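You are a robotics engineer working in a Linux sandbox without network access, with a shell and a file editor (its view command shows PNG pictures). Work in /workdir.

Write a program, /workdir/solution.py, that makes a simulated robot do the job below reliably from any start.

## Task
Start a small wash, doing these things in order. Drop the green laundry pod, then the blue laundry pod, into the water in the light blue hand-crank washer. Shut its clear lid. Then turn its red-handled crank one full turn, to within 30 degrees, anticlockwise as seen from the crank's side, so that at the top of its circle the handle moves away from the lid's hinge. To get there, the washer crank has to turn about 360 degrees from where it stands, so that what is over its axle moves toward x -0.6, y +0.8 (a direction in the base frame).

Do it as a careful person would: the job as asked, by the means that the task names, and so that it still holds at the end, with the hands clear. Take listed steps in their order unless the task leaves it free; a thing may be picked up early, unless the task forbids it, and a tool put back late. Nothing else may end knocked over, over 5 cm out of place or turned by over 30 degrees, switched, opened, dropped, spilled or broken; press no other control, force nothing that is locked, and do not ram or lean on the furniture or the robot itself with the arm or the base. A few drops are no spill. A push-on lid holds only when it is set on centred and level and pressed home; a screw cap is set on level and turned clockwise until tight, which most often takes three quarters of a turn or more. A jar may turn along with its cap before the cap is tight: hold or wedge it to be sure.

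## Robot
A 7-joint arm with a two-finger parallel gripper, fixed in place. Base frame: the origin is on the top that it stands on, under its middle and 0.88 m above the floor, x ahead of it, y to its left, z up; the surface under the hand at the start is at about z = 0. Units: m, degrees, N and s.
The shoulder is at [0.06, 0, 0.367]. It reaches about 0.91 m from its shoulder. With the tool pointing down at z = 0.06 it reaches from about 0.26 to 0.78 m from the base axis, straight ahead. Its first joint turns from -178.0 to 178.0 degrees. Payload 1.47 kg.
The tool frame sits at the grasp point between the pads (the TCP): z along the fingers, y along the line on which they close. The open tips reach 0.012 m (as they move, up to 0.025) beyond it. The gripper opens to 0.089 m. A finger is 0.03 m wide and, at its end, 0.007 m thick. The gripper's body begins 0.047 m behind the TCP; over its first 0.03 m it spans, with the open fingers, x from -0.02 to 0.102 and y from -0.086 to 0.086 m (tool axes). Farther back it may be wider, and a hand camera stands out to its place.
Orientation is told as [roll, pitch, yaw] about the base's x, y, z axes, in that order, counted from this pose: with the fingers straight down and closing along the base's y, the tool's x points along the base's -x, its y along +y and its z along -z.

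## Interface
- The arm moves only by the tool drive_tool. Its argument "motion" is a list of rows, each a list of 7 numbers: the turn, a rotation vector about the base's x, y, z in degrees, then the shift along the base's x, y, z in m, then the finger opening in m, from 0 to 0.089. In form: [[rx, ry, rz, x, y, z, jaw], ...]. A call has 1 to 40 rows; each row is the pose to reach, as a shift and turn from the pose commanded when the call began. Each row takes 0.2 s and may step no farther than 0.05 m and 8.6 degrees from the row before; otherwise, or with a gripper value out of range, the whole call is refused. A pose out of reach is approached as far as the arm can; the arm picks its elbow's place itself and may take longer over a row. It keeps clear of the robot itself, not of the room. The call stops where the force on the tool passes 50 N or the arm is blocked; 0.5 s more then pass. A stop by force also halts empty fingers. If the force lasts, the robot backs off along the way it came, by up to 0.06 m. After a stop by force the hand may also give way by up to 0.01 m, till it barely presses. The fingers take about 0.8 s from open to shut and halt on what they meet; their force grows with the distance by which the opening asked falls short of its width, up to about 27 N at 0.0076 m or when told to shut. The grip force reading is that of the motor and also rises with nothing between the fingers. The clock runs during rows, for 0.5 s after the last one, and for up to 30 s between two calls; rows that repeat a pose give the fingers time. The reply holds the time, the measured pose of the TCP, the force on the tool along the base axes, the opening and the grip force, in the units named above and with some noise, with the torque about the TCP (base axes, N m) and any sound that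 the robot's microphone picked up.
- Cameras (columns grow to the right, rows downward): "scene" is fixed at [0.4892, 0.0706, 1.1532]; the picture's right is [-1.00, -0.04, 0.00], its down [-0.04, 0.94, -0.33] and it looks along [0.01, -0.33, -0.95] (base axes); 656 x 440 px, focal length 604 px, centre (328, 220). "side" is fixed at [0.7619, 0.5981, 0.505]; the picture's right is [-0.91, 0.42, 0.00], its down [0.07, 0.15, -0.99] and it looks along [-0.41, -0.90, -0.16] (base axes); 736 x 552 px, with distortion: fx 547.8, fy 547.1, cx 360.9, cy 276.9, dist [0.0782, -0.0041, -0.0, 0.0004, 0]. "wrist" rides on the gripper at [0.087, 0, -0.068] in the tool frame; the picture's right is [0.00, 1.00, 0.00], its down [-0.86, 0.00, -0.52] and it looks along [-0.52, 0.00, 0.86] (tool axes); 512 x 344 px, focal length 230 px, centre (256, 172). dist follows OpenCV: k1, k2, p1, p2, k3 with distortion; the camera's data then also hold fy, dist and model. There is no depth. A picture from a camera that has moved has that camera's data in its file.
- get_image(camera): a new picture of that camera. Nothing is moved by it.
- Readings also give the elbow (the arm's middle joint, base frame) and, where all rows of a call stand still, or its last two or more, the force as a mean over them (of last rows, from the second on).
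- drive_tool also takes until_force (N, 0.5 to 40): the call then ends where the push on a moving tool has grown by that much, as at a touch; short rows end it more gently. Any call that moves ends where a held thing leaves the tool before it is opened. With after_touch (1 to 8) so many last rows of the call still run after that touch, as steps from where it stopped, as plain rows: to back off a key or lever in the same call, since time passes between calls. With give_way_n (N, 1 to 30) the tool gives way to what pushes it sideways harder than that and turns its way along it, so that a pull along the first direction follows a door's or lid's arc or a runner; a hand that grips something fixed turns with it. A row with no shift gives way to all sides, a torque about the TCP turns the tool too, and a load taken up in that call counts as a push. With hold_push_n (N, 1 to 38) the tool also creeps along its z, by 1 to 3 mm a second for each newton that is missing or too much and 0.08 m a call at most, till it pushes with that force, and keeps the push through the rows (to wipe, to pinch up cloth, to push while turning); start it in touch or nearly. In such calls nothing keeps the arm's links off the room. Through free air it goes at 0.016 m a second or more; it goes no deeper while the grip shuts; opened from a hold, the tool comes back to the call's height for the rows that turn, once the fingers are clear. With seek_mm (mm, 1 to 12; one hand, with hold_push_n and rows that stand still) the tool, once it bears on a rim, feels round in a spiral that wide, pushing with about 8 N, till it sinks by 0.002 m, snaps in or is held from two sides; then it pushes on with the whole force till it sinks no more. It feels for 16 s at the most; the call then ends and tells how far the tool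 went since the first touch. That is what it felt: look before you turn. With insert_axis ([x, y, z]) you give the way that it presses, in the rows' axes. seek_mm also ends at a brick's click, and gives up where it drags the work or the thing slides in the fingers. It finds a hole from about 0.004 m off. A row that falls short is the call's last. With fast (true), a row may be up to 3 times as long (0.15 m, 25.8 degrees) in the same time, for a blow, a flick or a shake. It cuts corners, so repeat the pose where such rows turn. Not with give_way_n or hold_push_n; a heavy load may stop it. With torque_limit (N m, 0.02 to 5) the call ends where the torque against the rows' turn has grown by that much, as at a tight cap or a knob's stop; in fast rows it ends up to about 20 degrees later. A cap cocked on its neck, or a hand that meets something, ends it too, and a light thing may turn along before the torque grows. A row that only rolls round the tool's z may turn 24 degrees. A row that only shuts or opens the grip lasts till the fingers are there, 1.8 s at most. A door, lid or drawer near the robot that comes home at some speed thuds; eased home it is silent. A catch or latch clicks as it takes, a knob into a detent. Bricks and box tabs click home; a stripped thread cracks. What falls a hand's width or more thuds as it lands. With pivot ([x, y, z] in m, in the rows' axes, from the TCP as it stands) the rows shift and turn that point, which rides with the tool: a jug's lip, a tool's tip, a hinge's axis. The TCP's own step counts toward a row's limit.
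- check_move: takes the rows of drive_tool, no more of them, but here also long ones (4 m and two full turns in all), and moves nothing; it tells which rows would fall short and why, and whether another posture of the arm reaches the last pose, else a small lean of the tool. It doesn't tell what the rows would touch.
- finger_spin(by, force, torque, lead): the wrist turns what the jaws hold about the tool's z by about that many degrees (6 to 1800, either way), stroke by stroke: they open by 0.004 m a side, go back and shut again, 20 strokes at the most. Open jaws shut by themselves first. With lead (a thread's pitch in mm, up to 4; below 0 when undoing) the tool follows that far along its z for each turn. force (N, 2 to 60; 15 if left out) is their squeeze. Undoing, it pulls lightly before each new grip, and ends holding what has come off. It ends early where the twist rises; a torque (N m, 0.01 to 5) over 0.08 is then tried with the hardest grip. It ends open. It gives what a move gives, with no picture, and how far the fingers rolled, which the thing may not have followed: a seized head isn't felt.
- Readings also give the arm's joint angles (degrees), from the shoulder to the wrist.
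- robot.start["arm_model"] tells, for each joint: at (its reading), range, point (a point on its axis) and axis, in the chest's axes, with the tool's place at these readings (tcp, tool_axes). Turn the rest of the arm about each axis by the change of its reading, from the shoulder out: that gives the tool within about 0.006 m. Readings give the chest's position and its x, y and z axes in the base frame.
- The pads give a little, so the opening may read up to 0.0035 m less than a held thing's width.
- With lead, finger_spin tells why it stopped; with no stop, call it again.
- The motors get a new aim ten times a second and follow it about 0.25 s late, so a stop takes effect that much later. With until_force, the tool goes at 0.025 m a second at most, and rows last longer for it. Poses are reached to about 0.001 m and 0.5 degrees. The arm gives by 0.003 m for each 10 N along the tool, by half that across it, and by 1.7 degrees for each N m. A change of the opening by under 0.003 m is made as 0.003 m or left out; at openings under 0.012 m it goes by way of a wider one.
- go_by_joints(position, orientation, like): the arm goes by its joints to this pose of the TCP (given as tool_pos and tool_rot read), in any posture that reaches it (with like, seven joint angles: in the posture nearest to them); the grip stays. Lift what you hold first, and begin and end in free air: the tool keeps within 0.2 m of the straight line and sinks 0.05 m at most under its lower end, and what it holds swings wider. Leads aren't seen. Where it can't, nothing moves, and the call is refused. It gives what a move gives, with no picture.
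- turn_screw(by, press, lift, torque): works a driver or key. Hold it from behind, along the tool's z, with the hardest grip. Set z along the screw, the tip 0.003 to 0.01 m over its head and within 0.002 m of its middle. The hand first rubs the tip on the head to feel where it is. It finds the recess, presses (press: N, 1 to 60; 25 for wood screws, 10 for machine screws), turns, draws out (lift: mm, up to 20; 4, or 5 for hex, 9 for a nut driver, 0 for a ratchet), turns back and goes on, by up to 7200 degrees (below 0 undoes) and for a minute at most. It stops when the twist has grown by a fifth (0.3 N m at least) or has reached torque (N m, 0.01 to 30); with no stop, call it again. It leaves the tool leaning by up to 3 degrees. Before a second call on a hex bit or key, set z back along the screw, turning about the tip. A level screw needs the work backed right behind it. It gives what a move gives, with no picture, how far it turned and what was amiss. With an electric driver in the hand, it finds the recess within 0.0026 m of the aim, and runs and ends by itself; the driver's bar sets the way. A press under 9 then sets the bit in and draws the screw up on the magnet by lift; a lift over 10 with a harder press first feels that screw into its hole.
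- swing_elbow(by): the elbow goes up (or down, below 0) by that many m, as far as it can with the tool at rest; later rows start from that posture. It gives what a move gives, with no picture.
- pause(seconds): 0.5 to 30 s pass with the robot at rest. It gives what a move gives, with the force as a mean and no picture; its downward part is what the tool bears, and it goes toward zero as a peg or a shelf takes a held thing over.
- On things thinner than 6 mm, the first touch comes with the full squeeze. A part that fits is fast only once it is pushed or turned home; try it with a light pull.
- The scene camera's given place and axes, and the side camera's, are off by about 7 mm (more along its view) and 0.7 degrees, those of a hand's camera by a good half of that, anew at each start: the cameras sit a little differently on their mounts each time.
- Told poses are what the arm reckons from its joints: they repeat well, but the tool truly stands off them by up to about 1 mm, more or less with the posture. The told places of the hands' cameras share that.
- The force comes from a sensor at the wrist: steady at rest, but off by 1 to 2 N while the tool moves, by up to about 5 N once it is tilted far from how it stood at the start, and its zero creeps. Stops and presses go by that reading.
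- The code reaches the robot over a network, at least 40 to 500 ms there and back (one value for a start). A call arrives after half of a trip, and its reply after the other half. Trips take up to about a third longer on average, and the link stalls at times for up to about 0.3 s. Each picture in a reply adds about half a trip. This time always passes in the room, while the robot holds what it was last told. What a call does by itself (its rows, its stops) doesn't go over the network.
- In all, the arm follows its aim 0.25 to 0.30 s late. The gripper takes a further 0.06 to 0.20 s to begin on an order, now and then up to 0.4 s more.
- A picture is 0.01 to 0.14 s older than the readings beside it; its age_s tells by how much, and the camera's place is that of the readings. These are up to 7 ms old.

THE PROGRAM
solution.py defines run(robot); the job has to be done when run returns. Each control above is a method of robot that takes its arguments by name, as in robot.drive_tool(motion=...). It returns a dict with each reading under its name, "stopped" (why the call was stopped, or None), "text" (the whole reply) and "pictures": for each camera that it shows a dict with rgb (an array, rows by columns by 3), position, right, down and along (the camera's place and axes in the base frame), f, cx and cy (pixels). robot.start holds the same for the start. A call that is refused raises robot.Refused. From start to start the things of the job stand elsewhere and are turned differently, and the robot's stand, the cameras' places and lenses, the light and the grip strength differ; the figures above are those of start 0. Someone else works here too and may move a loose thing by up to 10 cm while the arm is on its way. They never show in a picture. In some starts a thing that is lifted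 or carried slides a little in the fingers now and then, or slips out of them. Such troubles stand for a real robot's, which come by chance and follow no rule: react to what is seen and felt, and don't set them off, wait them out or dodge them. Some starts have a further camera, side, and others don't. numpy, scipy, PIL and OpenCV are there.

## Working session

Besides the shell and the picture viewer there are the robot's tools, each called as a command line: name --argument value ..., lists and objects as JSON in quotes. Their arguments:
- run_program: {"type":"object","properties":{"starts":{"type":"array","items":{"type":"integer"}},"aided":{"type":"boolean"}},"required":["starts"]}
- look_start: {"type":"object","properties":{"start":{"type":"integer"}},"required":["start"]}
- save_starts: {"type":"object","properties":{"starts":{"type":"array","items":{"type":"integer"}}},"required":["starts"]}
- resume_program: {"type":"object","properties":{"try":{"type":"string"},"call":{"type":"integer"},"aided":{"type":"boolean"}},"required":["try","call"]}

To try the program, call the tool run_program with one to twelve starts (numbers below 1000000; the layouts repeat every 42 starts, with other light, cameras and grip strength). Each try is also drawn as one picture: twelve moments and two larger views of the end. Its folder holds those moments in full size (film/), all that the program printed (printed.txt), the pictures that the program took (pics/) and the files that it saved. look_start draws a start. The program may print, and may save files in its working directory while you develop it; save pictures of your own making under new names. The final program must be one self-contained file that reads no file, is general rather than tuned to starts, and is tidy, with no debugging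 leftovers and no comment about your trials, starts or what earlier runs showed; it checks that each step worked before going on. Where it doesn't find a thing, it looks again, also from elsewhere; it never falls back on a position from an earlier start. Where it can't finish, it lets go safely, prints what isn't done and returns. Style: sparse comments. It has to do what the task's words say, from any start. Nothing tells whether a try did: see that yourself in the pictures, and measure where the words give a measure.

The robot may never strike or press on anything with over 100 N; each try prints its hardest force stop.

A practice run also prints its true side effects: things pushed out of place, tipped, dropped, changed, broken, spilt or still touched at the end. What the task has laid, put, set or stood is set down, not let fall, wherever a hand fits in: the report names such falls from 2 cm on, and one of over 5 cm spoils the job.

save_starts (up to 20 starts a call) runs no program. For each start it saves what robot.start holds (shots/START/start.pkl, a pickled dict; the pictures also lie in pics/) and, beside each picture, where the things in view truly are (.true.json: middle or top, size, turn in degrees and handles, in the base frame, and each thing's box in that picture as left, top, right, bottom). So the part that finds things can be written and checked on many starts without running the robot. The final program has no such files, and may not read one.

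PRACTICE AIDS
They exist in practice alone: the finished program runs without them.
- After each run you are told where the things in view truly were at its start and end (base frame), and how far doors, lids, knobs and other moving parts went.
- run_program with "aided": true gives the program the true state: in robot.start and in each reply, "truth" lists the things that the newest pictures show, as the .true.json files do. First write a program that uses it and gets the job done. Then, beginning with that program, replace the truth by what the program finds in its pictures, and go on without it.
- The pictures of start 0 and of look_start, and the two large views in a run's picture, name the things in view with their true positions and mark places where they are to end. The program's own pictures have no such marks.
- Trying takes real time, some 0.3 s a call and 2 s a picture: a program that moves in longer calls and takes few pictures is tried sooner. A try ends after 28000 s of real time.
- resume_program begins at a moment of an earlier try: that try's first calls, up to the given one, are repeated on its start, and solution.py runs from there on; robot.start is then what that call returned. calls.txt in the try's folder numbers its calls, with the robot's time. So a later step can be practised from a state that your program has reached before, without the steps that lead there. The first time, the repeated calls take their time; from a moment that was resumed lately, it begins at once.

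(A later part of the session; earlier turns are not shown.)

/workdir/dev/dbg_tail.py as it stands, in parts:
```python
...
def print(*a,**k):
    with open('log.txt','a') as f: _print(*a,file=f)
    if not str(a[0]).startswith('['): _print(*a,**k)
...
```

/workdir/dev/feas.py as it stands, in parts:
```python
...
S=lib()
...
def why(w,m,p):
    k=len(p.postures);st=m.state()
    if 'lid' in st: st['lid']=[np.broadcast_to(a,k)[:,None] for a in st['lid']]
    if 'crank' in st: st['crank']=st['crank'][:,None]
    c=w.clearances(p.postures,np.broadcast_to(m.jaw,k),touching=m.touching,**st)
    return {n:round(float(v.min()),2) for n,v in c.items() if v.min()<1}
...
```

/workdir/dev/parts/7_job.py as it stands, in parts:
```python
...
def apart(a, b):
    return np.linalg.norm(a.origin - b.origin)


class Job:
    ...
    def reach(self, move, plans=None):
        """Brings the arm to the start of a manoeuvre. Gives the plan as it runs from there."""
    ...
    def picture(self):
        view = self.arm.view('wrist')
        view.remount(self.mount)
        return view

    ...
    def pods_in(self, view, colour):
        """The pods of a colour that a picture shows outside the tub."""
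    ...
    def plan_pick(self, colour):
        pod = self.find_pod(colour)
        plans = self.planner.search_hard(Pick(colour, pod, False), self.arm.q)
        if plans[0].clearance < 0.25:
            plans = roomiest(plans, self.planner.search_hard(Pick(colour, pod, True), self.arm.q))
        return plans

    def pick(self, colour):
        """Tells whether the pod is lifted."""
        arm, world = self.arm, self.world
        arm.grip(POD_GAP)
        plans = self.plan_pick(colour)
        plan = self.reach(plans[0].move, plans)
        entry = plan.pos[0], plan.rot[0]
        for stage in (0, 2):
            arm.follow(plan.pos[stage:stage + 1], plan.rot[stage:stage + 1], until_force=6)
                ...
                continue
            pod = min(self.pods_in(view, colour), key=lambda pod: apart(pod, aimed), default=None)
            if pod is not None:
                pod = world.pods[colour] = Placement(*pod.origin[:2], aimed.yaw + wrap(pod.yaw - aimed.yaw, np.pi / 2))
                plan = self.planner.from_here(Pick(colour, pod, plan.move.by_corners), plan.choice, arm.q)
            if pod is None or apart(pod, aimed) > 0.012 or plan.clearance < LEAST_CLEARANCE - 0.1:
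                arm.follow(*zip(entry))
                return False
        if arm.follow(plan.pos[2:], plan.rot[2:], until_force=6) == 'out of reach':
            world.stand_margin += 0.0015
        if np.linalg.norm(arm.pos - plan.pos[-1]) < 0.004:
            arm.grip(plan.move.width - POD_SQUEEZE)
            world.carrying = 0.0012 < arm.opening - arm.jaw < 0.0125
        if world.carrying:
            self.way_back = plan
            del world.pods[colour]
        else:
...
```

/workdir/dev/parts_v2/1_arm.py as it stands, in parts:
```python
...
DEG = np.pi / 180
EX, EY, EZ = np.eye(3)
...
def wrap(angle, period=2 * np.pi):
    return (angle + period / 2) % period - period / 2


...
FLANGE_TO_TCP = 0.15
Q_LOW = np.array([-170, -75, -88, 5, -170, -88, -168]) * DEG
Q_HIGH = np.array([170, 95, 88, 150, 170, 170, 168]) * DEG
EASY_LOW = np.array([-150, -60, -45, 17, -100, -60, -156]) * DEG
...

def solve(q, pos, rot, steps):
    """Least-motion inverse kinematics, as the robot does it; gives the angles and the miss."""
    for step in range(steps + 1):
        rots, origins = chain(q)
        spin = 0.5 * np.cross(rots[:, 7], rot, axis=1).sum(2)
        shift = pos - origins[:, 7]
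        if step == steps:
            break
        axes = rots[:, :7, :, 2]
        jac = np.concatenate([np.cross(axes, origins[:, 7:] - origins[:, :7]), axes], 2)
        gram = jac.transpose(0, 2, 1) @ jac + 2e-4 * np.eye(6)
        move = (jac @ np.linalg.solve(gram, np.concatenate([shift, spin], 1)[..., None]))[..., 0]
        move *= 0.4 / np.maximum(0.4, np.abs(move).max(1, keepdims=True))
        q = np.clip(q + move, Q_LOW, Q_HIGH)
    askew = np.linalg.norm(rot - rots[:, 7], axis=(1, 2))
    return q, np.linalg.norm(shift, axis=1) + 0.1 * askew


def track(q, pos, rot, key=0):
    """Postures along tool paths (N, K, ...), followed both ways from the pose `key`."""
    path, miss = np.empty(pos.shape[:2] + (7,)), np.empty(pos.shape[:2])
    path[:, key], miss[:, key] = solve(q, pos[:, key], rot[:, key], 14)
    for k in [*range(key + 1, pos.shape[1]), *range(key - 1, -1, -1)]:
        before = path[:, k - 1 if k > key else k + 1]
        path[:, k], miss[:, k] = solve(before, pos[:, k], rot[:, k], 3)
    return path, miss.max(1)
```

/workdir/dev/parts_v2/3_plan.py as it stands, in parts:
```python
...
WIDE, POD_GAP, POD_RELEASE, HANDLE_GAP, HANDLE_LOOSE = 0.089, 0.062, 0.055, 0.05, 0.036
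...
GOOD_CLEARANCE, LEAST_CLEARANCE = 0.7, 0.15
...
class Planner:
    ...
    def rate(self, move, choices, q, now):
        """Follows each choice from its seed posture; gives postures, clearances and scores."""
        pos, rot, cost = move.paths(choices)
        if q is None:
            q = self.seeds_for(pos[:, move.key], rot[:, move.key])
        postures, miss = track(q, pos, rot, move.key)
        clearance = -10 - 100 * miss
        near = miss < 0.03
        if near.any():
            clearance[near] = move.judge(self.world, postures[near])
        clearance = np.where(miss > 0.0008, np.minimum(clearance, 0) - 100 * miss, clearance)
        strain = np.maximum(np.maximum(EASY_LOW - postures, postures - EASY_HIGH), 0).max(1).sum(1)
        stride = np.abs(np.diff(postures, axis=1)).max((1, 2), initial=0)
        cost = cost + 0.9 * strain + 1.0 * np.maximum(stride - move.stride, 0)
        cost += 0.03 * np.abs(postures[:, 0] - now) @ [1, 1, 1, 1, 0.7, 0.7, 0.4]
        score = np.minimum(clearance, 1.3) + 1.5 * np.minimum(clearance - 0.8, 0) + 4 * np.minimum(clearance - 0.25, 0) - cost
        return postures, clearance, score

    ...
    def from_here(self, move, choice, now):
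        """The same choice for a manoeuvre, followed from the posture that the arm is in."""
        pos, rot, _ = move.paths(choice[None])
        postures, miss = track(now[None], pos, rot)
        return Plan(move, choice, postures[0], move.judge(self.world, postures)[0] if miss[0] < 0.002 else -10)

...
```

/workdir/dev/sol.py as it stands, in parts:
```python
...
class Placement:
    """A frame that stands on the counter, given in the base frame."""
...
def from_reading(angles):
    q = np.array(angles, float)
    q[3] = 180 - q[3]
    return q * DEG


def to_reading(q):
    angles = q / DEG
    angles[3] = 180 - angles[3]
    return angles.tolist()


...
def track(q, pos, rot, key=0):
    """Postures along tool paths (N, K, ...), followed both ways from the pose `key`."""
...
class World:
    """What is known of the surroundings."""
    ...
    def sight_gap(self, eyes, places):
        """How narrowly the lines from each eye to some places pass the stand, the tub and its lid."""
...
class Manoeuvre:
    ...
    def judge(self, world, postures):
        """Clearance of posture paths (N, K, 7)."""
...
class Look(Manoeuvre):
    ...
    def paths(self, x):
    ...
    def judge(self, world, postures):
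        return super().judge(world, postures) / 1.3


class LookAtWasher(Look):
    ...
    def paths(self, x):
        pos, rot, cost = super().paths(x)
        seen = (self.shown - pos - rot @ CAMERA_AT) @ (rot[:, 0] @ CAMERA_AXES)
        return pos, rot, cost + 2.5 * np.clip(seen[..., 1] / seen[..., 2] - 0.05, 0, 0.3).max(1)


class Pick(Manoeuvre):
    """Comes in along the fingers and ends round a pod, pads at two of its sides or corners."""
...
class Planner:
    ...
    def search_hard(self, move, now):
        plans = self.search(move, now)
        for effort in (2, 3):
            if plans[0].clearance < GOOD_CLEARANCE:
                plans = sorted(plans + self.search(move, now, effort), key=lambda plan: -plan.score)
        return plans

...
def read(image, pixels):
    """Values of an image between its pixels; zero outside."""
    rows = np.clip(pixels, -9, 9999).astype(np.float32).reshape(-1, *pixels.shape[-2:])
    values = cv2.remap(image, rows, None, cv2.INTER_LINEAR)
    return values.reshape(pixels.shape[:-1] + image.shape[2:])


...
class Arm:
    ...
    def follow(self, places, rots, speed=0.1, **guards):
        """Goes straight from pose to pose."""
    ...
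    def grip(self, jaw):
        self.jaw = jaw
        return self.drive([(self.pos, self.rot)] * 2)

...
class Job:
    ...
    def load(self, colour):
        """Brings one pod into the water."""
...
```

run_program --starts '[514,556,540,474,478,483,497,481,499]'

```text
start 514: the program ran to its end; ended at 415 s after 218 calls; force stops 0; side effects: spilled 9 ml or g; crank washer was pushed out of place; something was spilt; picture: runs/047_start514/film.png
truly, at the start (base frame, m): laundry pod middle [0.362, -0.062, 0.009], turned 49.0 degrees; hand-crank washer middle [0.647, 0.014, 0.109], turned -94.0 degrees; laundry pod middle [0.239, -0.071, 0.009], turned -40.0 degrees; hand-crank washer lid middle [0.728, 0.011, 0.333], turned to 74.7 degrees (shut 0.0, open 100.0); washer crank middle [0.627, -0.146, 0.201], turned to -0.0 degrees (shut 0.0, open 360.0)
truly, at the end (base frame, m): laundry pod middle [0.532, 0.115, 0.105], turned 3.0 degrees; hand-crank washer middle [0.534, 0.041, 0.109], turned -74.0 degrees; laundry pod middle [0.487, 0.09, 0.086], turned 53.0 degrees; hand-crank washer lid middle [0.524, 0.04, 0.218], turned to -0.0 degrees (shut 0.0, open 100.0); washer crank middle [0.574, -0.115, 0.201], turned to 356.4 degrees (shut 0.0, open 360.0); dryer sheet box middle [0.722, -0.305, 0.635], turned -179.0 degrees
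truly, parts that move: hand-crank washer lid turns from 0 (shut) to 100 (open) degrees: 74.7 at the start, -0 to 74.7 on the way, -0 at the end; washer crank turns from 0 (shut) to 360 (open) degrees: -0 at the start, -0.1 to 356.4 on the way, 356.4 at the end; detergent dispenser pump slides from 0 (shut) to 14 (open) mm: -0 at the start, -0 to -0 on the way, -0 at the end; top centre laundry drawer slides from 0 (shut) to 420 (open) mm: 0 at the start, 0 to 0 on the way, 0 at the end; right laundry drawer slides from 0 (shut) to 420 (open) mm: 0 at the start, 0 to 0 on the way, 0 at the end; spin dryer power switch turns from 0 (shut) to 12 (open) degrees: -0 at the start, -0 to -0 on the way, -0 at the end; spin dryer lid turns from 0 (shut) to 100 (open) degrees: -0 at the start, -0 to -0 on the way, -0 at the end; spin dryer drum turns from 0 (shut) to 360 (open) degrees: -0 at the start, -0 to -0 on the way, -0 at the end
Done: drop in the green pod
Done: drop in the blue pod
Done: shut the lid
Done: turn the crank

start 556: the program ran to its end; ended at 385 s after 198 calls; force stops 0; side effects: none; picture: runs/047_start556/film.png
truly, at the start (base frame, m): laundry pod middle [0.362, -0.062, 0.009], turned 49.0 degrees; hand-crank washer middle [0.647, 0.014, 0.109], turned -94.0 degrees; laundry pod middle [0.239, -0.071, 0.009], turned -40.0 degrees; hand-crank washer lid middle [0.728, 0.011, 0.333], turned to 74.7 degrees (shut 0.0, open 100.0); washer crank middle [0.627, -0.146, 0.201], turned to -0.0 degrees (shut 0.0, open 360.0)
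truly, at the end (base frame, m): laundry pod middle [0.662, 0.042, 0.103], turned 107.0 degrees; hand-crank washer middle [0.647, 0.014, 0.109], turned -94.0 degrees; laundry pod middle [0.583, 0.061, 0.103], turned 164.0 degrees; hand-crank washer lid middle [0.637, 0.017, 0.218], turned to -0.0 degrees (shut 0.0, open 100.0); washer crank middle [0.634, -0.146, 0.201], turned to 352.5 degrees (shut 0.0, open 360.0); dryer sheet box middle [0.722, -0.305, 0.635], turned -179.0 degrees; salt block middle [0.864, -0.313, 0.62], turned -177.0 degrees; colour sheet box middle [0.722, -0.37, 0.635], turned -178.0 degrees
truly, parts that move: hand-crank washer lid turns from 0 (shut) to 100 (open) degrees: 74.7 at the start, -0 to 74.7 on the way, -0 at the end; washer crank turns from 0 (shut) to 360 (open) degrees: -0 at the start, -0 to 352.5 on the way, 352.5 at the end; detergent dispenser pump slides from 0 (shut) to 14 (open) mm: -0 at the start, -0 to -0 on the way, -0 at the end; top centre laundry drawer slides from 0 (shut) to 420 (open) mm: 0 at the start, 0 to 0 on the way, 0 at the end; middle centre laundry drawer slides from 0 (shut) to 420 (open) mm: 0 at the start, 0 to 0 on the way, 0 at the end; spin dryer power switch turns from 0 (shut) to 12 (open) degrees: -0 at the start, -0 to -0 on the way, -0 at the end; spin dryer drum turns from 0 (shut) to 360 (open) degrees: -0 at the start, -0 to -0 on the way, -0 at the end; spin dryer lid turns from 0 (shut) to 100 (open) degrees: -0 at the start, -0 to -0 on the way, -0 at the end
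Done: drop in the green pod
Done: drop in the blue pod
Done: shut the lid
Done: turn the crank

start 540: the program ran to its end; ended at 580 s after 253 calls; force stops 0; side effects: none; picture: runs/047_start540/film.png
truly, at the start (base frame, m): laundry pod middle [-0.025, -0.145, 0.009], turned 20.0 degrees; hand-crank washer middle [0.557, -0.051, 0.109], turned -94.0 degrees; laundry pod middle [0.266, -0.096, 0.009], turned -167.0 degrees; hand-crank washer lid middle [0.638, -0.054, 0.333], turned to 74.7 degrees (shut 0.0, open 100.0); washer crank middle [0.538, -0.211, 0.201], turned to -0.0 degrees (shut 0.0, open 360.0); floor cleaner bottle middle [0.09, -0.309, 0.709], turned 172.0 degrees; floor cleaner bottle middle [0.091, -0.382, 0.709], turned 175.0 degrees; drain cleaner bottle middle [-0.004, -0.38, 0.699], turned -178.0 degrees; detergent dispenser pump middle [0.21, -0.342, 0.22], slid to -0.0 (shut 0.0, open 0.014); bulb box middle [0.431, -0.32, 0.995], turned -173.0 degrees
truly, at the end (base frame, m): laundry pod middle [0.57, -0.119, 0.103], turned 7.0 degrees; hand-crank washer middle [0.557, -0.051, 0.109], turned -94.0 degrees; laundry pod middle [0.553, -0.03, 0.102], turned 119.0 degrees; hand-crank washer lid middle [0.547, -0.048, 0.218], turned to -0.0 degrees (shut 0.0, open 100.0); washer crank middle [0.538, -0.211, 0.201], turned to 359.1 degrees (shut 0.0, open 360.0); dryer sheet box middle [0.722, -0.305, 0.635], turned -179.0 degrees; colour sheet box middle [0.722, -0.37, 0.635], turned -178.0 degrees; detergent dispenser pump middle [0.21, -0.342, 0.22], slid to -0.0 (shut 0.0, open 0.014)
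truly, parts that move: hand-crank washer lid turns from 0 (shut) to 100 (open) degrees: 74.7 at the start, -0 to 74.7 on the way, -0 at the end; washer crank turns from 0 (shut) to 360 (open) degrees: -0 at the start, -0 to 359.1 on the way, 359.1 at the end; detergent dispenser pump slides from 0 (shut) to 14 (open) mm: -0 at the start, -0 to -0 on the way, -0 at the end; top centre laundry drawer slides from 0 (shut) to 420 (open) mm: 0 at the start, 0 to 0 on the way, 0 at the end; spin dryer power switch turns from 0 (shut) to 12 (open) degrees: -0 at the start, -0 to -0 on the way, -0 at the end; spin dryer lid turns from 0 (shut) to 100 (open) degrees: -0 at the start, -0 to -0 on the way, -0 at the end; spin dryer drum turns from 0 (shut) to 360 (open) degrees: -0 at the start, -0 to -0 on the way, -0 at the end
Done: drop in the green pod
Done: drop in the blue pod
Done: shut the lid
Done: turn the crank

start 474: the program ran to its end; ended at 687 s after 298 calls; force stops 0; side effects: none; picture: runs/047_start474/film.png
truly, at the start (base frame, m): laundry pod middle [0.247, 0.026, 0.009], turned -173.0 degrees; hand-crank washer middle [0.606, -0.193, 0.109], turned -6.0 degrees; laundry pod middle [0.267, -0.095, 0.009], turned 30.0 degrees; hand-crank washer lid middle [0.612, -0.113, 0.333], turned to 74.7 degrees (shut 0.0, open 100.0); washer crank middle [0.765, -0.218, 0.201], turned to -0.0 degrees (shut 0.0, open 360.0)
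truly, at the end (base frame, m): laundry pod middle [0.669, -0.167, 0.103], turned -152.0 degrees; hand-crank washer middle [0.606, -0.193, 0.109], turned -6.0 degrees; laundry pod middle [0.656, -0.216, 0.103], turned -128.0 degrees; hand-crank washer lid middle [0.603, -0.203, 0.218], turned to -0.0 degrees (shut 0.0, open 100.0); washer crank middle [0.765, -0.215, 0.201], turned to 356.7 degrees (shut 0.0, open 360.0); dryer sheet box middle [0.672, -0.305, 0.635], turned -179.0 degrees; colour sheet box middle [0.672, -0.37, 0.635], turned -178.0 degrees; salt block middle [0.814, -0.313, 0.62], turned -177.0 degrees; colour sheet box middle [0.672, -0.436, 0.635], turned 178.0 degrees; dryer sheet box middle [0.809, -0.389, 0.635], turned -176.0 degrees; washing soda box middle [0.952, -0.298, 0.655], turned 177.0 degrees; salt block middle [0.943, -0.364, 0.62], turned 180.0 degrees; spin dryer lid middle [1.06, -0.239, 0.281], turned to -0.0 degrees (shut 0.0, open 100.0)
truly, parts that move: hand-crank washer lid turns from 0 (shut) to 100 (open) degrees: 74.7 at the start, -0 to 74.7 on the way, -0 at the end; washer crank turns from 0 (shut) to 360 (open) degrees: -0 at the start, -0.1 to 356.7 on the way, 356.7 at the end; detergent dispenser pump slides from 0 (shut) to 14 (open) mm: -0 at the start, -0 to -0 on the way, -0 at the end; top centre laundry drawer slides from 0 (shut) to 420 (open) mm: 0 at the start, 0 to 0 on the way, 0 at the end; right laundry drawer slides from 0 (shut) to 420 (open) mm: 0 at the start, 0 to 0 on the way, 0 at the end; spin dryer power switch turns from 0 (shut) to 12 (open) degrees: -0 at the start, -0 to -0 on the way, -0 at the end; spin dryer drum turns from 0 (shut) to 360 (open) degrees: -0 at the start, -0 to -0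 on the way, -0 at the end; spin dryer lid turns from 0 (shut) to 100 (open) degrees: -0 at the start, -0 to -0 on the way, -0 at the end
Done: drop in the green pod
The blue pod slipped from the fingers.
Done: drop in the blue pod
Done: shut the lid
Done: turn the crank

start 478: the program ran to its end; ended at 608 s after 224 calls; force stops 0; side effects: none; picture: runs/047_start478/film.png
truly, at the start (base frame, m): laundry pod middle [0.369, 0.08, 0.009], turned -110.0 degrees; hand-crank washer middle [0.637, -0.128, 0.109], turned 8.0 degrees; laundry pod middle [0.284, 0.015, 0.009], turned 68.0 degrees; hand-crank washer lid middle [0.624, -0.049, 0.333], turned to 74.7 degrees (shut 0.0, open 100.0); washer crank middle [0.798, -0.116, 0.201], turned to -0.0 degrees (shut 0.0, open 360.0); floor cleaner bottle middle [0.09, -0.309, 0.709], turned 172.0 degrees; dryer sheet box middle [0.722, -0.305, 0.635], turned -179.0 degrees
truly, at the end (base frame, m): laundry pod middle [0.687, -0.183, 0.103], turned 154.0 degrees; hand-crank washer middle [0.635, -0.127, 0.109], turned 8.0 degrees; laundry pod middle [0.611, -0.066, 0.103], turned 106.0 degrees; hand-crank washer lid middle [0.634, -0.138, 0.218], turned to -0.0 degrees (shut 0.0, open 100.0); washer crank middle [0.794, -0.11, 0.201], turned to 356.9 degrees (shut 0.0, open 360.0); dryer sheet box middle [0.722, -0.305, 0.635], turned -179.0 degrees; salt block middle [0.864, -0.313, 0.62], turned -177.0 degrees; colour sheet box middle [0.722, -0.37, 0.635], turned -178.0 degrees
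truly, parts that move: hand-crank washer lid turns from 0 (shut) to 100 (open) degrees: 74.7 at the start, -0 to 74.7 on the way, -0 at the end; washer crank turns from 0 (shut) to 360 (open) degrees: -0 at the start, -0 to 356.9 on the way, 356.9 at the end; top centre laundry drawer slides from 0 (shut) to 420 (open) mm: 0 at the start, 0 to 0 on the way, 0 at the end; detergent dispenser pump slides from 0 (shut) to 14 (open) mm: -0 at the start, -0 to -0 on the way, -0 at the end; right laundry drawer slides from 0 (shut) to 420 (open) mm: 0 at the start, 0 to 0 on the way, 0 at the end; spin dryer lid turns from 0 (shut) to 100 (open) degrees: -0 at the start, -0 to -0 on the way, -0 at the end; spin dryer power switch turns from 0 (shut) to 12 (open) degrees: -0 at the start, -0 to -0 on the way, -0 at the end; spin dryer drum turns from 0 (shut) to 360 (open) degrees: -0 at the start, -0 to -0 on the way, -0 at the end
Done: drop in the green pod
Done: drop in the blue pod
Done: shut the lid
Done: turn the crank

start 483: the program ran to its end; ended at 1216 s after 498 calls; force stops 0; side effects: none; picture: runs/047_start483/film.png
truly, at the start (base frame, m): laundry pod middle [-0.023, -0.164, 0.009], turned 41.0 degrees; hand-crank washer middle [0.202, 0.408, 0.109], turned -55.0 degrees; laundry pod middle [0.195, 0.066, 0.009], turned 139.0 degrees; hand-crank washer lid middle [0.267, 0.456, 0.333], turned to 74.7 degrees (shut 0.0, open 100.0); washer crank middle [0.286, 0.271, 0.201], turned to -0.0 degrees (shut 0.0, open 360.0); dryer sheet box middle [0.305, 0.522, 0.635], turned -89.0 degrees; colour sheet box middle [0.37, 0.522, 0.635], turned -88.0 degrees
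truly, at the end (base frame, m): laundry pod middle [0.198, 0.415, 0.103], turned 143.0 degrees; hand-crank washer middle [0.201, 0.407, 0.109], turned -56.0 degrees; laundry pod middle [0.147, 0.352, 0.103], turned -77.0 degrees; hand-crank washer lid middle [0.191, 0.404, 0.218], turned to -0.0 degrees (shut 0.0, open 100.0); washer crank middle [0.287, 0.272, 0.201], turned to 354.1 degrees (shut 0.0, open 360.0); dryer sheet box middle [0.305, 0.522, 0.635], turned -89.0 degrees; colour sheet box middle [0.37, 0.522, 0.635], turned -88.0 degrees; colour sheet box middle [0.436, 0.522, 0.635], turned -92.0 degrees; salt block middle [0.313, 0.664, 0.62], turned -87.0 degrees; dryer sheet box middle [0.389, 0.659, 0.635], turned -86.0 degrees; detergent dispenser pump middle [0.342, 0.01, 0.22], slid to -0.0 (shut 0.0, open 0.014)
truly, parts that move: hand-crank washer lid turns from 0 (shut) to 100 (open) degrees: 74.7 at the start, -0 to 74.7 on the way, -0 at the end; washer crank turns from 0 (shut) to 360 (open) degrees: -0 at the start, -0 to 354.1 on the way, 354.1 at the end; detergent dispenser pump slides from 0 (shut) to 14 (open) mm: -0 at the start, -0 to -0 on the way, -0 at the end; top centre laundry drawer slides from 0 (shut) to 420 (open) mm: 0 at the start, 0 to 0 on the way, 0 at the end; spin dryer power switch turns from 0 (shut) to 12 (open) degrees: -0 at the start, -0 to -0 on the way, -0 at the end; spin dryer lid turns from 0 (shut) to 100 (open) degrees: -0 at the start, -0 to -0 on the way, -0 at the end; spin dryer drum turns from 0 (shut) to 360 (open) degrees: -0 at the start, -0 to -0 on the way, -0 at the end; right laundry drawer slides from 0 (shut) to 420 (open) mm: 0 at the start, 0 to 0 on the way, 0 at the end
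Done: drop in the green pod
Done: drop in the blue pod
Done: shut the lid
Done: turn the crank

start 497: the program ran to its end; ended at 723 s after 280 calls; force stops 0; side effects: none; picture: runs/047_start497/film.png
truly, at the start (base frame, m): laundry pod middle [0.427, -0.163, 0.009], turned -86.0 degrees; hand-crank washer middle [0.652, -0.042, 0.109], turned 3.0 degrees; laundry pod middle [0.218, -0.214, 0.009], turned 38.0 degrees; hand-crank washer lid middle [0.645, 0.039, 0.333], turned to 74.7 degrees (shut 0.0, open 100.0); washer crank middle [0.813, -0.042, 0.201], turned to -0.0 degrees (shut 0.0, open 360.0)
truly, at the end (base frame, m): laundry pod middle [0.626, -0.083, 0.102], turned -35.0 degrees; hand-crank washer middle [0.652, -0.042, 0.109], turned 3.0 degrees; laundry pod middle [0.642, 0.017, 0.103], turned -122.0 degrees; hand-crank washer lid middle [0.65, -0.052, 0.218], turned to -0.0 degrees (shut 0.0, open 100.0); washer crank middle [0.813, -0.04, 0.201], turned to 357.6 degrees (shut 0.0, open 360.0); salt block middle [0.764, -0.313, 0.62], turned -177.0 degrees; dryer sheet box middle [0.622, -0.305, 0.635], turned -179.0 degrees; spin dryer lid middle [1.01, -0.239, 0.281], turned to -0.0 degrees (shut 0.0, open 100.0); spin dryer power switch middle [0.96, -0.069, 0.076], turned to -0.0 degrees (shut 0.0, open 12.0); washing soda box middle [0.902, -0.298, 0.655], turned 177.0 degrees; colour sheet box middle [0.622, -0.37, 0.635], turned -178.0 degrees
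truly, parts that move: hand-crank washer lid turns from 0 (shut) to 100 (open) degrees: 74.7 at the start, -0 to 74.7 on the way, -0 at the end; washer crank turns from 0 (shut) to 360 (open) degrees: -0 at the start, -0.1 to 357.6 on the way, 357.6 at the end; spin dryer lid turns from 0 (shut) to 100 (open) degrees: -0 at the start, -0 to -0 on the way, -0 at the end; spin dryer power switch turns from 0 (shut) to 12 (open) degrees: -0 at the start, -0 to -0 on the way, -0 at the end; spin dryer drum turns from 0 (shut) to 360 (open) degrees: -0 at the start, -0 to -0 on the way, -0 at the end; top centre laundry drawer slides from 0 (shut) to 420 (open) mm: 0 at the start, 0 to 0 on the way, 0 at the end; detergent dispenser pump slides from 0 (shut) to 14 (open) mm: -0 at the start, -0 to -0 on the way, -0 at the end; left laundry drawer slides from 0 (shut) to 420 (open) mm: 0 at the start, 0 to 0 on the way, 0 at the end
Done: drop in the green pod
Done: drop in the blue pod
Done: shut the lid
Done: turn the crank

start 481: the program ran to its end; ended at 334 s after 176 calls; force stops 0; side effects: none; picture: runs/047_start481/film.png
truly, at the start (base frame, m): laundry pod middle [0.184, 0.01, 0.009], turned -151.0 degrees; hand-crank washer middle [0.55, -0.076, 0.109], turned 48.0 degrees; laundry pod middle [0.057, -0.149, 0.009], turned 73.0 degrees; hand-crank washer lid middle [0.488, -0.024, 0.333], turned to 74.7 degrees (shut 0.0, open 100.0); washer crank middle [0.663, 0.038, 0.201], turned to -0.0 degrees (shut 0.0, open 360.0); floor cleaner bottle middle [0.09, -0.309, 0.709], turned 172.0 degrees; floor cleaner bottle middle [0.091, -0.382, 0.709], turned 175.0 degrees; floor cleaner bottle cap middle [0.09, -0.309, 0.822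], turned 172.0 degrees; drain cleaner bottle middle [-0.004, -0.309, 0.699], turned 179.0 degrees; floor cleaner bottle cap middle [0.091, -0.382, 0.822], turned 175.0 degrees; drain cleaner bottle middle [-0.004, -0.38, 0.699], turned -178.0 degrees; drain cleaner bottle cap middle [-0.004, -0.309, 0.802], turned 179.0 degrees; drain cleaner bottle cap middle [-0.004, -0.38, 0.802], turned -178.0 degrees; toilet cleaner bottle middle [-0.096, -0.312, 0.692], turned 171.0 degrees; toilet cleaner bottle middle [-0.092, -0.375, 0.692], turned -180.0 degrees; toilet cleaner bottle cap middle [-0.096, -0.312, 0.787], turned 171.0 degrees
truly, at the end (base frame, m): laundry pod middle [0.612, -0.084, 0.102], turned 177.0 degrees; hand-crank washer middle [0.55, -0.076, 0.109], turned 48.0 degrees; laundry pod middle [0.515, -0.131, 0.102], turned -44.0 degrees; hand-crank washer lid middle [0.556, -0.085, 0.218], turned to -0.0 degrees (shut 0.0, open 100.0); washer crank middle [0.663, 0.038, 0.201], turned to 359.7 degrees (shut 0.0, open 360.0); dryer sheet box middle [0.722, -0.305, 0.635], turned -179.0 degrees
truly, parts that move: hand-crank washer lid turns from 0 (shut) to 100 (open) degrees: 74.7 at the start, -0 to 74.7 on the way, -0 at the end; washer crank turns from 0 (shut) to 360 (open) degrees: -0 at the start, -0.1 to 359.7 on the way, 359.7 at the end; top centre laundry drawer slides from 0 (shut) to 420 (open) mm: 0 at the start, 0 to 0 on the way, 0 at the end; detergent dispenser pump slides from 0 (shut) to 14 (open) mm: -0 at the start, -0 to -0 on the way, -0 at the end; right laundry drawer slides from 0 (shut) to 420 (open) mm: 0 at the start, 0 to 0 on the way, 0 at the end; spin dryer power switch turns from 0 (shut) to 12 (open) degrees: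 -0 at the start, -0 to -0 on the way, -0 at the end; spin dryer lid turns from 0 (shut) to 100 (open) degrees: -0 at the start, -0 to -0 on the way, -0 at the end; spin dryer drum turns from 0 (shut) to 360 (open) degrees: -0 at the start, -0 to -0 on the way, -0 at the end
Done: drop in the green pod
Done: drop in the blue pod
Done: shut the lid
Done: turn the crank

start 499: the program ran to its end; ended at 211 s after 117 calls; force stops 0; side effects: none; picture: runs/047_start499/film.png
truly, at the start (base frame, m): laundry pod middle [0.039, -0.154, 0.009], turned 176.0 degrees; hand-crank washer middle [0.663, 0.007, 0.109], turned -157.0 degrees; laundry pod middle [0.22, -0.002, 0.009], turned 24.0 degrees; hand-crank washer lid middle [0.698, -0.065, 0.333], turned to 74.7 degrees (shut 0.0, open 100.0); washer crank middle [0.512, -0.047, 0.201], turned to -0.0 degrees (shut 0.0, open 360.0)
truly, at the end (base frame, m): laundry pod middle [0.039, -0.154, 0.009], turned 176.0 degrees; hand-crank washer middle [0.663, 0.007, 0.109], turned -157.0 degrees; laundry pod middle [0.22, -0.002, 0.009], turned 24.0 degrees; hand-crank washer lid middle [0.698, -0.065, 0.333], turned to 74.7 degrees (shut 0.0, open 100.0); washer crank middle [0.512, -0.047, 0.201], turned to -0.0 degrees (shut 0.0, open 360.0); laundry jug middle [-0.06, -0.299, 0.073], turned 20.0 degrees; detergent dispenser middle [0.16, -0.359, 0.097], turned -180.0 degrees; detergent dispenser pump middle [0.16, -0.342, 0.22], slid to -0.0 (shut 0.0, open 0.014); right laundry drawer middle [-0.095, -0.106, -0.15], slid to 0.0 (shut 0.0, open 0.42); scouring sponge middle [-0.25, 0.0, 0.014]; delicates wash bottle middle [-0.26, -0.399, 0.109], turned 180.0 degrees; delicates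 wash bottle cap middle [-0.26, -0.399, 0.212], turned 180.0 degrees
truly, parts that move: hand-crank washer lid turns from 0 (shut) to 100 (open) degrees: 74.7 at the start, 74.7 to 74.7 on the way, 74.7 at the end; washer crank turns from 0 (shut) to 360 (open) degrees: -0 at the start, -0 to -0 on the way, -0 at the end; detergent dispenser pump slides from 0 (shut) to 14 (open) mm: -0 at the start, -0 to -0 on the way, -0 at the end; top centre laundry drawer slides from 0 (shut) to 420 (open) mm: 0 at the start, 0 to 0 on the way, 0 at the end; right laundry drawer slides from 0 (shut) to 420 (open) mm: 0 at the start, 0 to 0 on the way, 0 at the end
Stopped: the green pod could not be brought to the tub. Not done: drop in the green pod, drop in the blue pod, shut the lid, turn the crank
```

```bash
cd /workdir; echo 499; cut -c1-190 runs/047_start499/log.txt | head -80; echo 514; tail -32 runs/047_start514/log.txt | cut -c1-190
```

```text
499
[   0   2] room 2 0.99 (-0.4076 -0.5066 0.5)
[   7   2]    go None [25,2,-1,90,-14,88,30] dev 6 self 2.23
[  11   2] reach LookAtWasher 1.72 [24,7,-9,101,-22,72,113] 
[  11   3]   fit 1 (0.6594 0.0186 203.8) c 0.6 [72 18  2] [1. 1. 1.] True 
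[  18   3] reach LookAtWasher 1.33 [12,-1,-7,109,-5,64,-93] 
[  18   4]   fit 1 (0.6643 0.0162 203.8) c 1.0 [70 18  8] [0.97 1.   1.  ] True 
[  18   5]   fit 2 (0.6612 0.0167 203.8) c 1.0 [142  36  10] [0.99 1.   1.  ] True [-2.5 -2.   2.9 -0.   0.1  0.2]
[  18   8] room 4 0.89 (-0.4218 -0.5048 0.2)
[  18   8]   pods green [('(0.0315 -0.1613 -7.0)', 0.88, True)]
[  18   8]   pods green []
[  18   8]   pods green []
[  18   8]   pods green []
[  18   8]   pods blue [('(0.2137 -0.0068 26.0)', 0.99, True)]
[  18   8]   pods blue [('(0.2204 -0.0040 28.0)', 1.0, True)]
[  18   8]   pods blue [('(0.2188 -0.0028 25.0)', 1.0, True)]
[  18   8]   pods blue [('(0.2210 -0.0049 26.0)', 0.39, False)]
[  37   9] reach Look 1.37 [-108,-28,27,162,4,60,140] 
[  37   9]   pods green [('(0.0385 -0.1562 -2.0)', 1.0, True)]
[  44  10] reach Pick 0.68 [-73,-16,-15,174,-19,38,13] 
[  45  10]   pods green [('(0.0393 -0.1547 -5.0)', 1.0, True)]
[  48  11]   pods green [('(0.0389 -0.1540 4.0)', 1.0, True)]
[  61  11] reach Look 1.42 [-110,-22,-18,162,7,60,-129] 
[  61  12]   pods green [('(0.0382 -0.1549 -7.0)', 1.0, True)]
[  72  17] reach Pick 0.68 [-71,-16,-22,174,-19,38,7] 
[  73  17]   pods green [('(0.0388 -0.1548 -6.0)', 1.0, True)]
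[  80  17] reach Look 1.37 [-63,-23,-24,164,-15,56,115] 
[  80  17]   pods green [('(0.0381 -0.1564 -7.0)', 1.0, True)]
[  87  19] reach Pick 0.67 [-68,-17,-24,174,-23,38,13] 
[  88  19]   pods green [('(0.0396 -0.1547 -5.0)', 1.0, True)]
[  98  20] reach Look 1.32 [-98,-16,-27,159,4,60,-144] 
[  98  20]   pods green [('(0.0381 -0.1552 -5.0)', 1.0, True)]
[ 116  32] reach Pick 0.69 [-70,-16,-21,174,-21,38,11] 
[ 117  32]   pods green [('(0.0380 -0.1543 -4.0)', 1.0, True)]
[ 129  33] reach Look 1.29 [-102,-23,-17,164,2,57,-115] 
[ 129  33]   pods green [('(0.0380 -0.1558 -3.0)', 1.0, True)]
[ 143  43] reach Pick 0.68 [-104,-15,13,174,0,36,-14] 
[ 144  43]   pods green [('(0.0378 -0.1544 -5.0)', 1.0, True)]
[ 147  43]   pods green [('(0.0388 -0.1540 4.0)', 0.98, True)]
[ 158  44]    go None [-83,-8,35,163,-16,53,129] dev 7 room 1.84
[ 159  44] reach Look 1.43 [-87,-8,38,163,-16,53,128] 
[ 159  44]   pods green [('(0.0380 -0.1559 -6.0)', 1.0, True)]
[ 175  54] reach Pick 0.71 [-71,-16,-21,174,-21,38,11] 
[ 176  54]   pods green [('(0.0380 -0.1543 -4.0)', 1.0, True)]
[ 183  55] reach Look 1.31 [-61,-25,-22,165,-17,57,127] 
[ 183  55]   pods green [('(0.0382 -0.1554 -1.0)', 1.0, True)]
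[ 192  58] reach Pick 0.66 [-70,-16,-23,174,-21,38,8] 
[ 193  58]   pods green [('(0.0380 -0.1543 -3.0)', 1.0, True)]
[ 200  59] reach Look 1.40 [-85,-8,35,163,-13,50,126] 
[ 200  59]   pods green [('(0.0385 -0.1559 -7.0)', 1.0, True)]
[ 209  60] reach Pick 0.70 [-71,-16,-19,174,-21,38,13] 
[ 210  60]   pods green [('(0.0381 -0.1547 -5.0)', 1.0, True)]
Stopped: the green pod could not be brought to the tub. Not done: drop in the green pod, drop in the blue pod, shut the lid, turn the crank
514
[ 281  45] reach LookAtWasher 1.31 [22,16,-41,92,23,74,-18] 
[ 281  46]   fit 1 (0.6387 0.0161 265.0) c 209.1 [64 18  8] [0.89 1.   1.  ] True 
[ 286  46] reach LookAtWasher 1.72 [20,29,-41,72,22,88,104] 
[ 286  46]   fit 1 (0.6385 0.0164 265.2) c 208.3 [61 18 13] [0.91 1.   1.  ] True 
[ 286  47]   fit 2 (0.6386 0.0163 265.3) c 208.2 [126  36  21] [0.91 1.   1.  ] True [-1.2  2.4  0.5 -0.3  0.   0.1]
[ 300  53] reach GuideCrank 1.04 [2,58,-51,79,71,84,31] 208-328
[ 326  54] reach LookAtWasher 1.46 [25,-3,-36,115,11,53,-28] 
[ 326  55]   fit 1 (0.6373 0.0243 265.3) c 328.2 [3 0 0] [0.05 0.   0.  ] False 
[ 326  55]   fit 1 (0.6328 0.0237 268.4) c 194.9 [3 6 0] [0.05 0.33 0.  ] False 
[ 326  56]   fit 1 (0.5254 0.0408 287.3) c 299.2 [54 14  5] [0.9  0.78 0.62] True 
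[ 333  56] reach LookAtWasher 1.72 [28,-2,-18,108,-15,75,124] 
[ 333  57]   fit 1 (0.5244 0.0405 286.8) c 326.8 [58  4  1] [0.88 0.22 1.  ] False 
[ 333  57]   fit 1 (0.5245 0.0405 286.5) c 244.9 [60 18  1] [0.91 1.   1.  ] True 
[ 333  58]   fit 2 (0.5248 0.0408 285.4) c 249.0 [113  36   8] [0.89 1.   0.89] True [-1.2  2.7  0.7 -0.3  0.   0.1]
[ 344  63]    go refused [-22,65,0,66,121,94,123] dev 47 room 2.15
[ 351  63] reach GuideCrank 0.78 [-32,61,-16,88,87,101,126] 249-339
[ 374  65]    go None [-18,72,-12,38,84,113,108] dev 6 room 1.30
[ 377  65] reach LookAtWasher 1.72 [4,32,-5,61,-2,106,145] 
[ 377  65]   fit 1 (0.5257 0.0402 287.0) c 341.0 [61 17  1] [0.91 0.94 0.33] True 
[ 383  66]    go None [16,-8,-6,116,-18,66,54] dev 6 self 2.23
[ 384  66]    go None [16,-8,-6,116,-18,66,54] dev 6 self 2.23
[ 384  66] reach LookAtWasher 1.72 [22,-8,-11,116,-19,67,55] 
[ 384  66]   fit 1 (0.5245 0.0407 286.0) c 338.1 [58 14  0] [0.91 0.93 0.  ] True 
[ 384  67]   fit 2 (0.5250 0.0402 286.5) c 339.5 [117  31   1] [0.89 0.94 0.33] True [-1.1  2.3  0.6 -0.3  0.   0.1]
[ 391  68] reach GuideCrank 1.31 [0,36,-3,73,-20,88,-108] 339-360
[ 409  68] reach LookAtWasher 1.72 [-3,7,18,100,-20,82,130] 
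[ 409  69]   fit 1 (0.5241 0.0403 286.0) c 356.4 [57 15  0] [0.88 0.94 0.  ] True 
[ 412  69]    go None [9,-2,-4,109,-10,72,46] dev 18 self 2.23
[ 415  69] reach LookAtWasher 1.72 [18,-11,-22,119,1,62,-38] 
[ 415  70]   fit 1 (0.5245 0.0405 286.3) c 357.2 [56 18  0] [0.88 1.   0.  ] True 
[ 415  70]   fit 2 (0.5242 0.0404 286.0) c 356.6 [113  33   0] [0.88 0.97 0.  ] True [-1.2  2.5  0.5 -0.3  0.   0.1]
Done: turn the crank
```

```bash
cd /workdir/dev; cat > t_499.py <<'E'
from feas import *
w=S.World();w.room=S.Placement(-0.4218,-0.5048,0.2*S.DEG);w.washer=S.Placement(0.6612,0.0167,203.8*S.DEG);w.washer_doubt=.002
pod=S.Placement(0.0382,-0.1549,-7*S.DEG);w.pods={'green':pod}
P=S.Planner(w);q=S.from_reading([-110,-22,-18,162,7,60,-129])
p=P.search_hard(S.Pick('green',pod,False),q)[0]
np.set_printoptions(precision=3,suppress=True,linewidth=150)
print(p.clearance,p.score,p.choice,why(w,p.move,p));print(np.array([S.to_reading(x) for x in p.postures]).round())
for x,y,a in [(0.0388,-0.1548,-6),(0.0382,-0.1549,-7),(0.0382,-0.1549,-5),(0.0382,-0.1549,4),(0.0382,-0.153,-7)]:
    m=S.Pick('green',S.Placement(x,y,a*S.DEG),False)
    for k in (0,2):
        pos,rot,_=m.paths(p.choice[None]);po,miss=S.track(p.postures[k][None],pos,rot)
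        print(x,y,a,k,'miss %.4f'%miss[0],'%.2f'%m.judge(w,po)[0])
E
OMP_NUM_THREADS=1 python3 t_499.py; cat e11.py; grep -n "" ../runs/047_start499/calls.txt | sed -n 28,40p | cut -c1-200; python3 - <<'E'
import pickle
d=pickle.load(open('/workdir/shots/0/start.pkl','rb'));print([j['range'] for j in d['arm_model']['joints']] if 'joints' in d['arm_model'] else d['arm_model'])
E
```

```text
0.7147113862964842 0.016712408836262904 [ 1.584  0.253  0.116 -0.28  -0.028  0.001] {'stand': 0.85, 'room': 0.71}
[[-72. -16. -16. 174. -20.  39.  13.]
 [-74.  -7. -17. 175. -22.  29.  14.]
 [-74.   4. -19. 175. -26.  18.  17.]
 [-73.   9. -20. 174. -28.  13.  18.]
 [-72.  14. -21. 174. -29.   9.  19.]
 [-72.  14. -21. 174. -29.   9.  19.]]
0.0388 -0.1548 -6 0 miss 0.0000 0.70
0.0388 -0.1548 -6 2 miss 0.0000 0.69
0.0382 -0.1549 -7 0 miss 0.0000 0.70
0.0382 -0.1549 -7 2 miss 0.0000 0.69
0.0382 -0.1549 -5 0 miss 0.0002 0.67
0.0382 -0.1549 -5 2 miss 0.0004 0.67
0.0382 -0.1549 4 0 miss 0.0134 -0.16
0.0382 -0.1549 4 2 miss 0.0127 -0.16
0.0382 -0.153 -7 0 miss 0.0021 0.69
0.0382 -0.153 -7 2 miss 0.0024 0.69
_print=print
BIAS=0.0015
def run(robot):
    class A(Arm):
        def __init__(s,robot):
            s.robot=robot;s.jaw=HANDLE_GRIP;s.clicks=0;s.note(robot.start)
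    a=A(robot)
    W=Placement(0.6389,0.0168,266.3*DEG)
    ax=W.rot[:,0];c=W.to_base(AXLE_HEIGHT*EZ)
    p0,r0=a.pos,a.rot;t0=a.reply['t'];op=a.opening
    a.wait(.5);f0=a.force
    b=BIAS*EZ
    a.follow([p0+b],[r0]);a.wait(.5);_print('F',f0,a.force,p0,op)
    for i in range(40):
        R=turn(ax,np.array([15,30,15,0]*2)*DEG)
        st=a.follow([c+r@(p0-c)+b for r in R],[r@r0 for r in R],until_force=20)
        if st or abs(a.opening-op)>.003: break
    _print('loaded for',a.reply['t']-t0,st and st[:40],op,a.opening,a.force)
28:28 54.1 s go_by_joints
29:29 56.0 s go_by_joints
30:30 58.0 s go_by_joints
31:31 59.1 s go_by_joints
32:32 60.0 s go_by_joints
33:33 60.9 s go_by_joints
34:34 61.0 s get_image
35:35 68.0 s go_by_joints
36:36 69.8 s go_by_joints
37:37 71.4 s go_by_joints
38:38 72.3 s go_by_joints
39:39 73.1 s drive_tool
40:40 73.2 s get_image
{'at': [53.81, -36.56, -24.27, 99.69, -15.56, 113.59, -152.51], 'range': [[-175.0, 175.0], [-116.0, 118.0], [-175.0, 175.0], [-3.0, 181.0], [-175.0, 175.0], [-95.0, 178.0], [-175.0, 175.0]], 'point': [[0.06, 0.0, 0.0], [0.06, 0.0, 0.0], [-0.0431, -0.1408, 0.2354], [-0.0029, -0.1226, 0.2639], [0.2584, -0.0095, 0.4694], [0.2584, -0.0095, 0.4694], [0.3258, 0.0256, 0.3724]], 'axis': [[0.0, 0.0, 1.0], [-0.807, 0.5905, 0.0], [-0.3517, -0.4807, 0.8033], [-0.5407, 0.8048, 0.2448], [0.8125, 0.4241, 0.4], [-0.4624, 0.8867, -0.001], [0.0003, -0.0009, -1.0]], 'slides': [False, False, False, False, False, False, False], 'tcp': [0.3259, 0.0254, 0.2226], 'tool_axes': [[-1.0, -0.0009, -0.0003], [-0.0009, 1.0, -0.0009], [0.0003, -0.0009, -1.0]]}
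```

```bash
cd /workdir/dev; python3 - <<'E'
p='parts/1_arm.py';s=open(p).read()
s=s.replace("Q_LOW = np.array([-170, -75, -88, 5, -170, -88, -168]) * DEG\nQ_HIGH = np.array([170, 95, 88, 150, 170, 170, 168]) * DEG",
"Q_LOW = np.array([-168, -75, -88, 7, -168, -88, -167]) * DEG\nQ_HIGH = np.array([168, 95, 88, 150, 168, 170, 167]) * DEG\nQ_SLACK = 4 * DEG")
s=s.replace("def solve(q, pos, rot, steps):","def solve(q, pos, rot, steps, slack):")
s=s.replace("q = np.clip(q + move, Q_LOW, Q_HIGH)","q = np.clip(q + move, Q_LOW - slack, Q_HIGH + slack)")
s=s.replace("def track(q, pos, rot, key=0):","def track(q, pos, rot, key=0, slack=Q_SLACK):")
s=s.replace("rot[:, key], 14)","rot[:, key], 14, slack)").replace("rot[:, k], 3)","rot[:, k], 3, slack)")
open(p,'w').write(s)
p='parts/3_plan.py';s=open(p).read()
s=s.replace("postures, miss = track(q, pos, rot, move.key)","postures, miss = track(q, pos, rot, move.key, slack=0.0)")
open(p,'w').write(s)
p='parts/7_job.py';s=open(p).read()
old=s[s.index("    def pick(self"):s.index("        if arm.follow(plan.pos[2:], plan.rot[2:], until_force=6)")]
new='''    def aim_anew(self, colour, plan):
        """The plan corrected by a picture from here; None if the pod has moved or cannot be reached so."""
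        world, aimed, view = self.world, plan.move.pod, self.picture()
        if world.sight_gap(view.eye[None], aimed.origin[None] + 0.015 * EZ)[0] < 0.012:
            return plan
        pod = min(self.pods_in(view, colour), key=lambda pod: apart(pod, aimed), default=None)
        if pod is None:
            return None
        world.pods[colour], twist = pod, wrap(pod.yaw - aimed.yaw, np.pi / 2)
        if apart(pod, aimed) > 0.012 or abs(twist) > 22 * DEG:
            return None
        moves = [Pick(colour, Placement(*pod.origin[:2], aimed.yaw + share * twist), plan.move.by_corners) for share in (0.6, 0)]
        plans = (self.planner.from_here(move, plan.choice, self.arm.q) for move in moves)
        return next((plan for plan in plans if plan.clearance >= LEAST_CLEARANCE - 0.1), None)

    def pick(self, colour):
        """Tells whether the pod is lifted."""
        arm, world = self.arm, self.world
        arm.grip(POD_GAP)
        plans = self.plan_pick(colour)
        plan = first = self.reach(plans[0].move, plans)
        for stage in (0, 2):
            arm.follow(plan.pos[stage:stage + 1], plan.rot[stage:stage + 1], until_force=6)
            plan = self.aim_anew(colour, plan)
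            if plan is None:
                arm.follow(first.pos[:1], first.rot[:1])
                return False
'''
s=s.replace(old,new);open(p,'w').write(s)
E
grep -n "solve(\|track(" parts/*.py; OMP_NUM_THREADS=1 python3 t_499.py; cat t_all.py
```

```text
parts/1_arm.py:104:def solve(q, pos, rot, steps, slack):
parts/1_arm.py:115:        move = (jac @ np.linalg.solve(gram, np.concatenate([shift, spin], 1)[..., None]))[..., 0]
parts/1_arm.py:122:def track(q, pos, rot, key=0, slack=Q_SLACK):
parts/1_arm.py:125:    path[:, key], miss[:, key] = solve(q, pos[:, key], rot[:, key], 14, slack)
parts/1_arm.py:128:        path[:, k], miss[:, k] = solve(before, pos[:, k], rot[:, k], 3, slack)
parts/3_plan.py:363:        postures, miss = track(q, pos, rot, move.key, slack=0.0)
parts/3_plan.py:410:        postures, miss = track(now[None], pos, rot)
parts/3_plan.py:431:        postures, miss = track(np.tile(q, (400, 1)), pos, rot)
parts/6_move.py:82:        postures, miss = track(self.q[None], pos[None], rot[None])
0.6452334569050715 -0.10425721780531472 [ 1.079  0.314 -0.011 -0.308 -0.066  0.   ] {'stand': 0.72, 'room': 0.65}
[[-116.  -13.   27.  172.    5.   38.  -16.]
 [-118.   -4.   26.  173.   -3.   28.  -11.]
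 [-115.    6.   16.  173.  -21.   20.    1.]
 [-112.   10.   10.  172.  -30.   16.    7.]
 [-108.   15.    4.  171.  -37.   13.   12.]
 [-108.   15.    4.  171.  -37.   13.   12.]]
0.0388 -0.1548 -6 0 miss 0.0000 0.66
0.0388 -0.1548 -6 2 miss 0.0000 0.66
0.0382 -0.1549 -7 0 miss 0.0000 0.65
0.0382 -0.1549 -7 2 miss 0.0000 0.65
0.0382 -0.1549 -5 0 miss 0.0000 0.61
0.0382 -0.1549 -5 2 miss 0.0000 0.61
0.0382 -0.1549 4 0 miss 0.0001 -0.09
0.0382 -0.1549 4 2 miss 0.0001 -0.09
0.0382 -0.153 -7 0 miss 0.0000 0.58
0.0382 -0.153 -7 2 miss 0.0001 0.58
from feas import *
np.set_printoptions(precision=0,suppress=True)
L=[k for k in starts() if k<42][int(sys.argv[1])::2]
for s in L:
    d,T=load(s);w=S.World();w.room=trueroom(s,T);w.washer=truewasher(T);w.washer_doubt=0.002
    w.pods={str(i):S.Placement(*p['centre'][:2],np.radians(p['yaw'])) for i,p in enumerate(T['pods'])}
    P=S.Planner(w);q=S.from_reading(d['joint angles']);out=[]
    def go(n,m):
        p=P.search_hard(m,q)[0]
        if p.clearance<.7: out.append(f'{n} {p.clearance:.2f} {why(w,m,p)} {np.array(S.to_reading(p.postures[m.key]))}')
    for k,pod in w.pods.items(): go('pick',S.Pick(k,pod,False))
    w.pods={};w.carrying=True;go('drop',S.Drop(w.washer,[]));w.carrying=False
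    go('tip',S.TipLid(w.washer,S.LID_OPEN,55*S.DEG));w.lid=(0,0);go('press',S.PushLid(w.washer,6*S.DEG,0))
    if out: print(s,out,flush=True)
```

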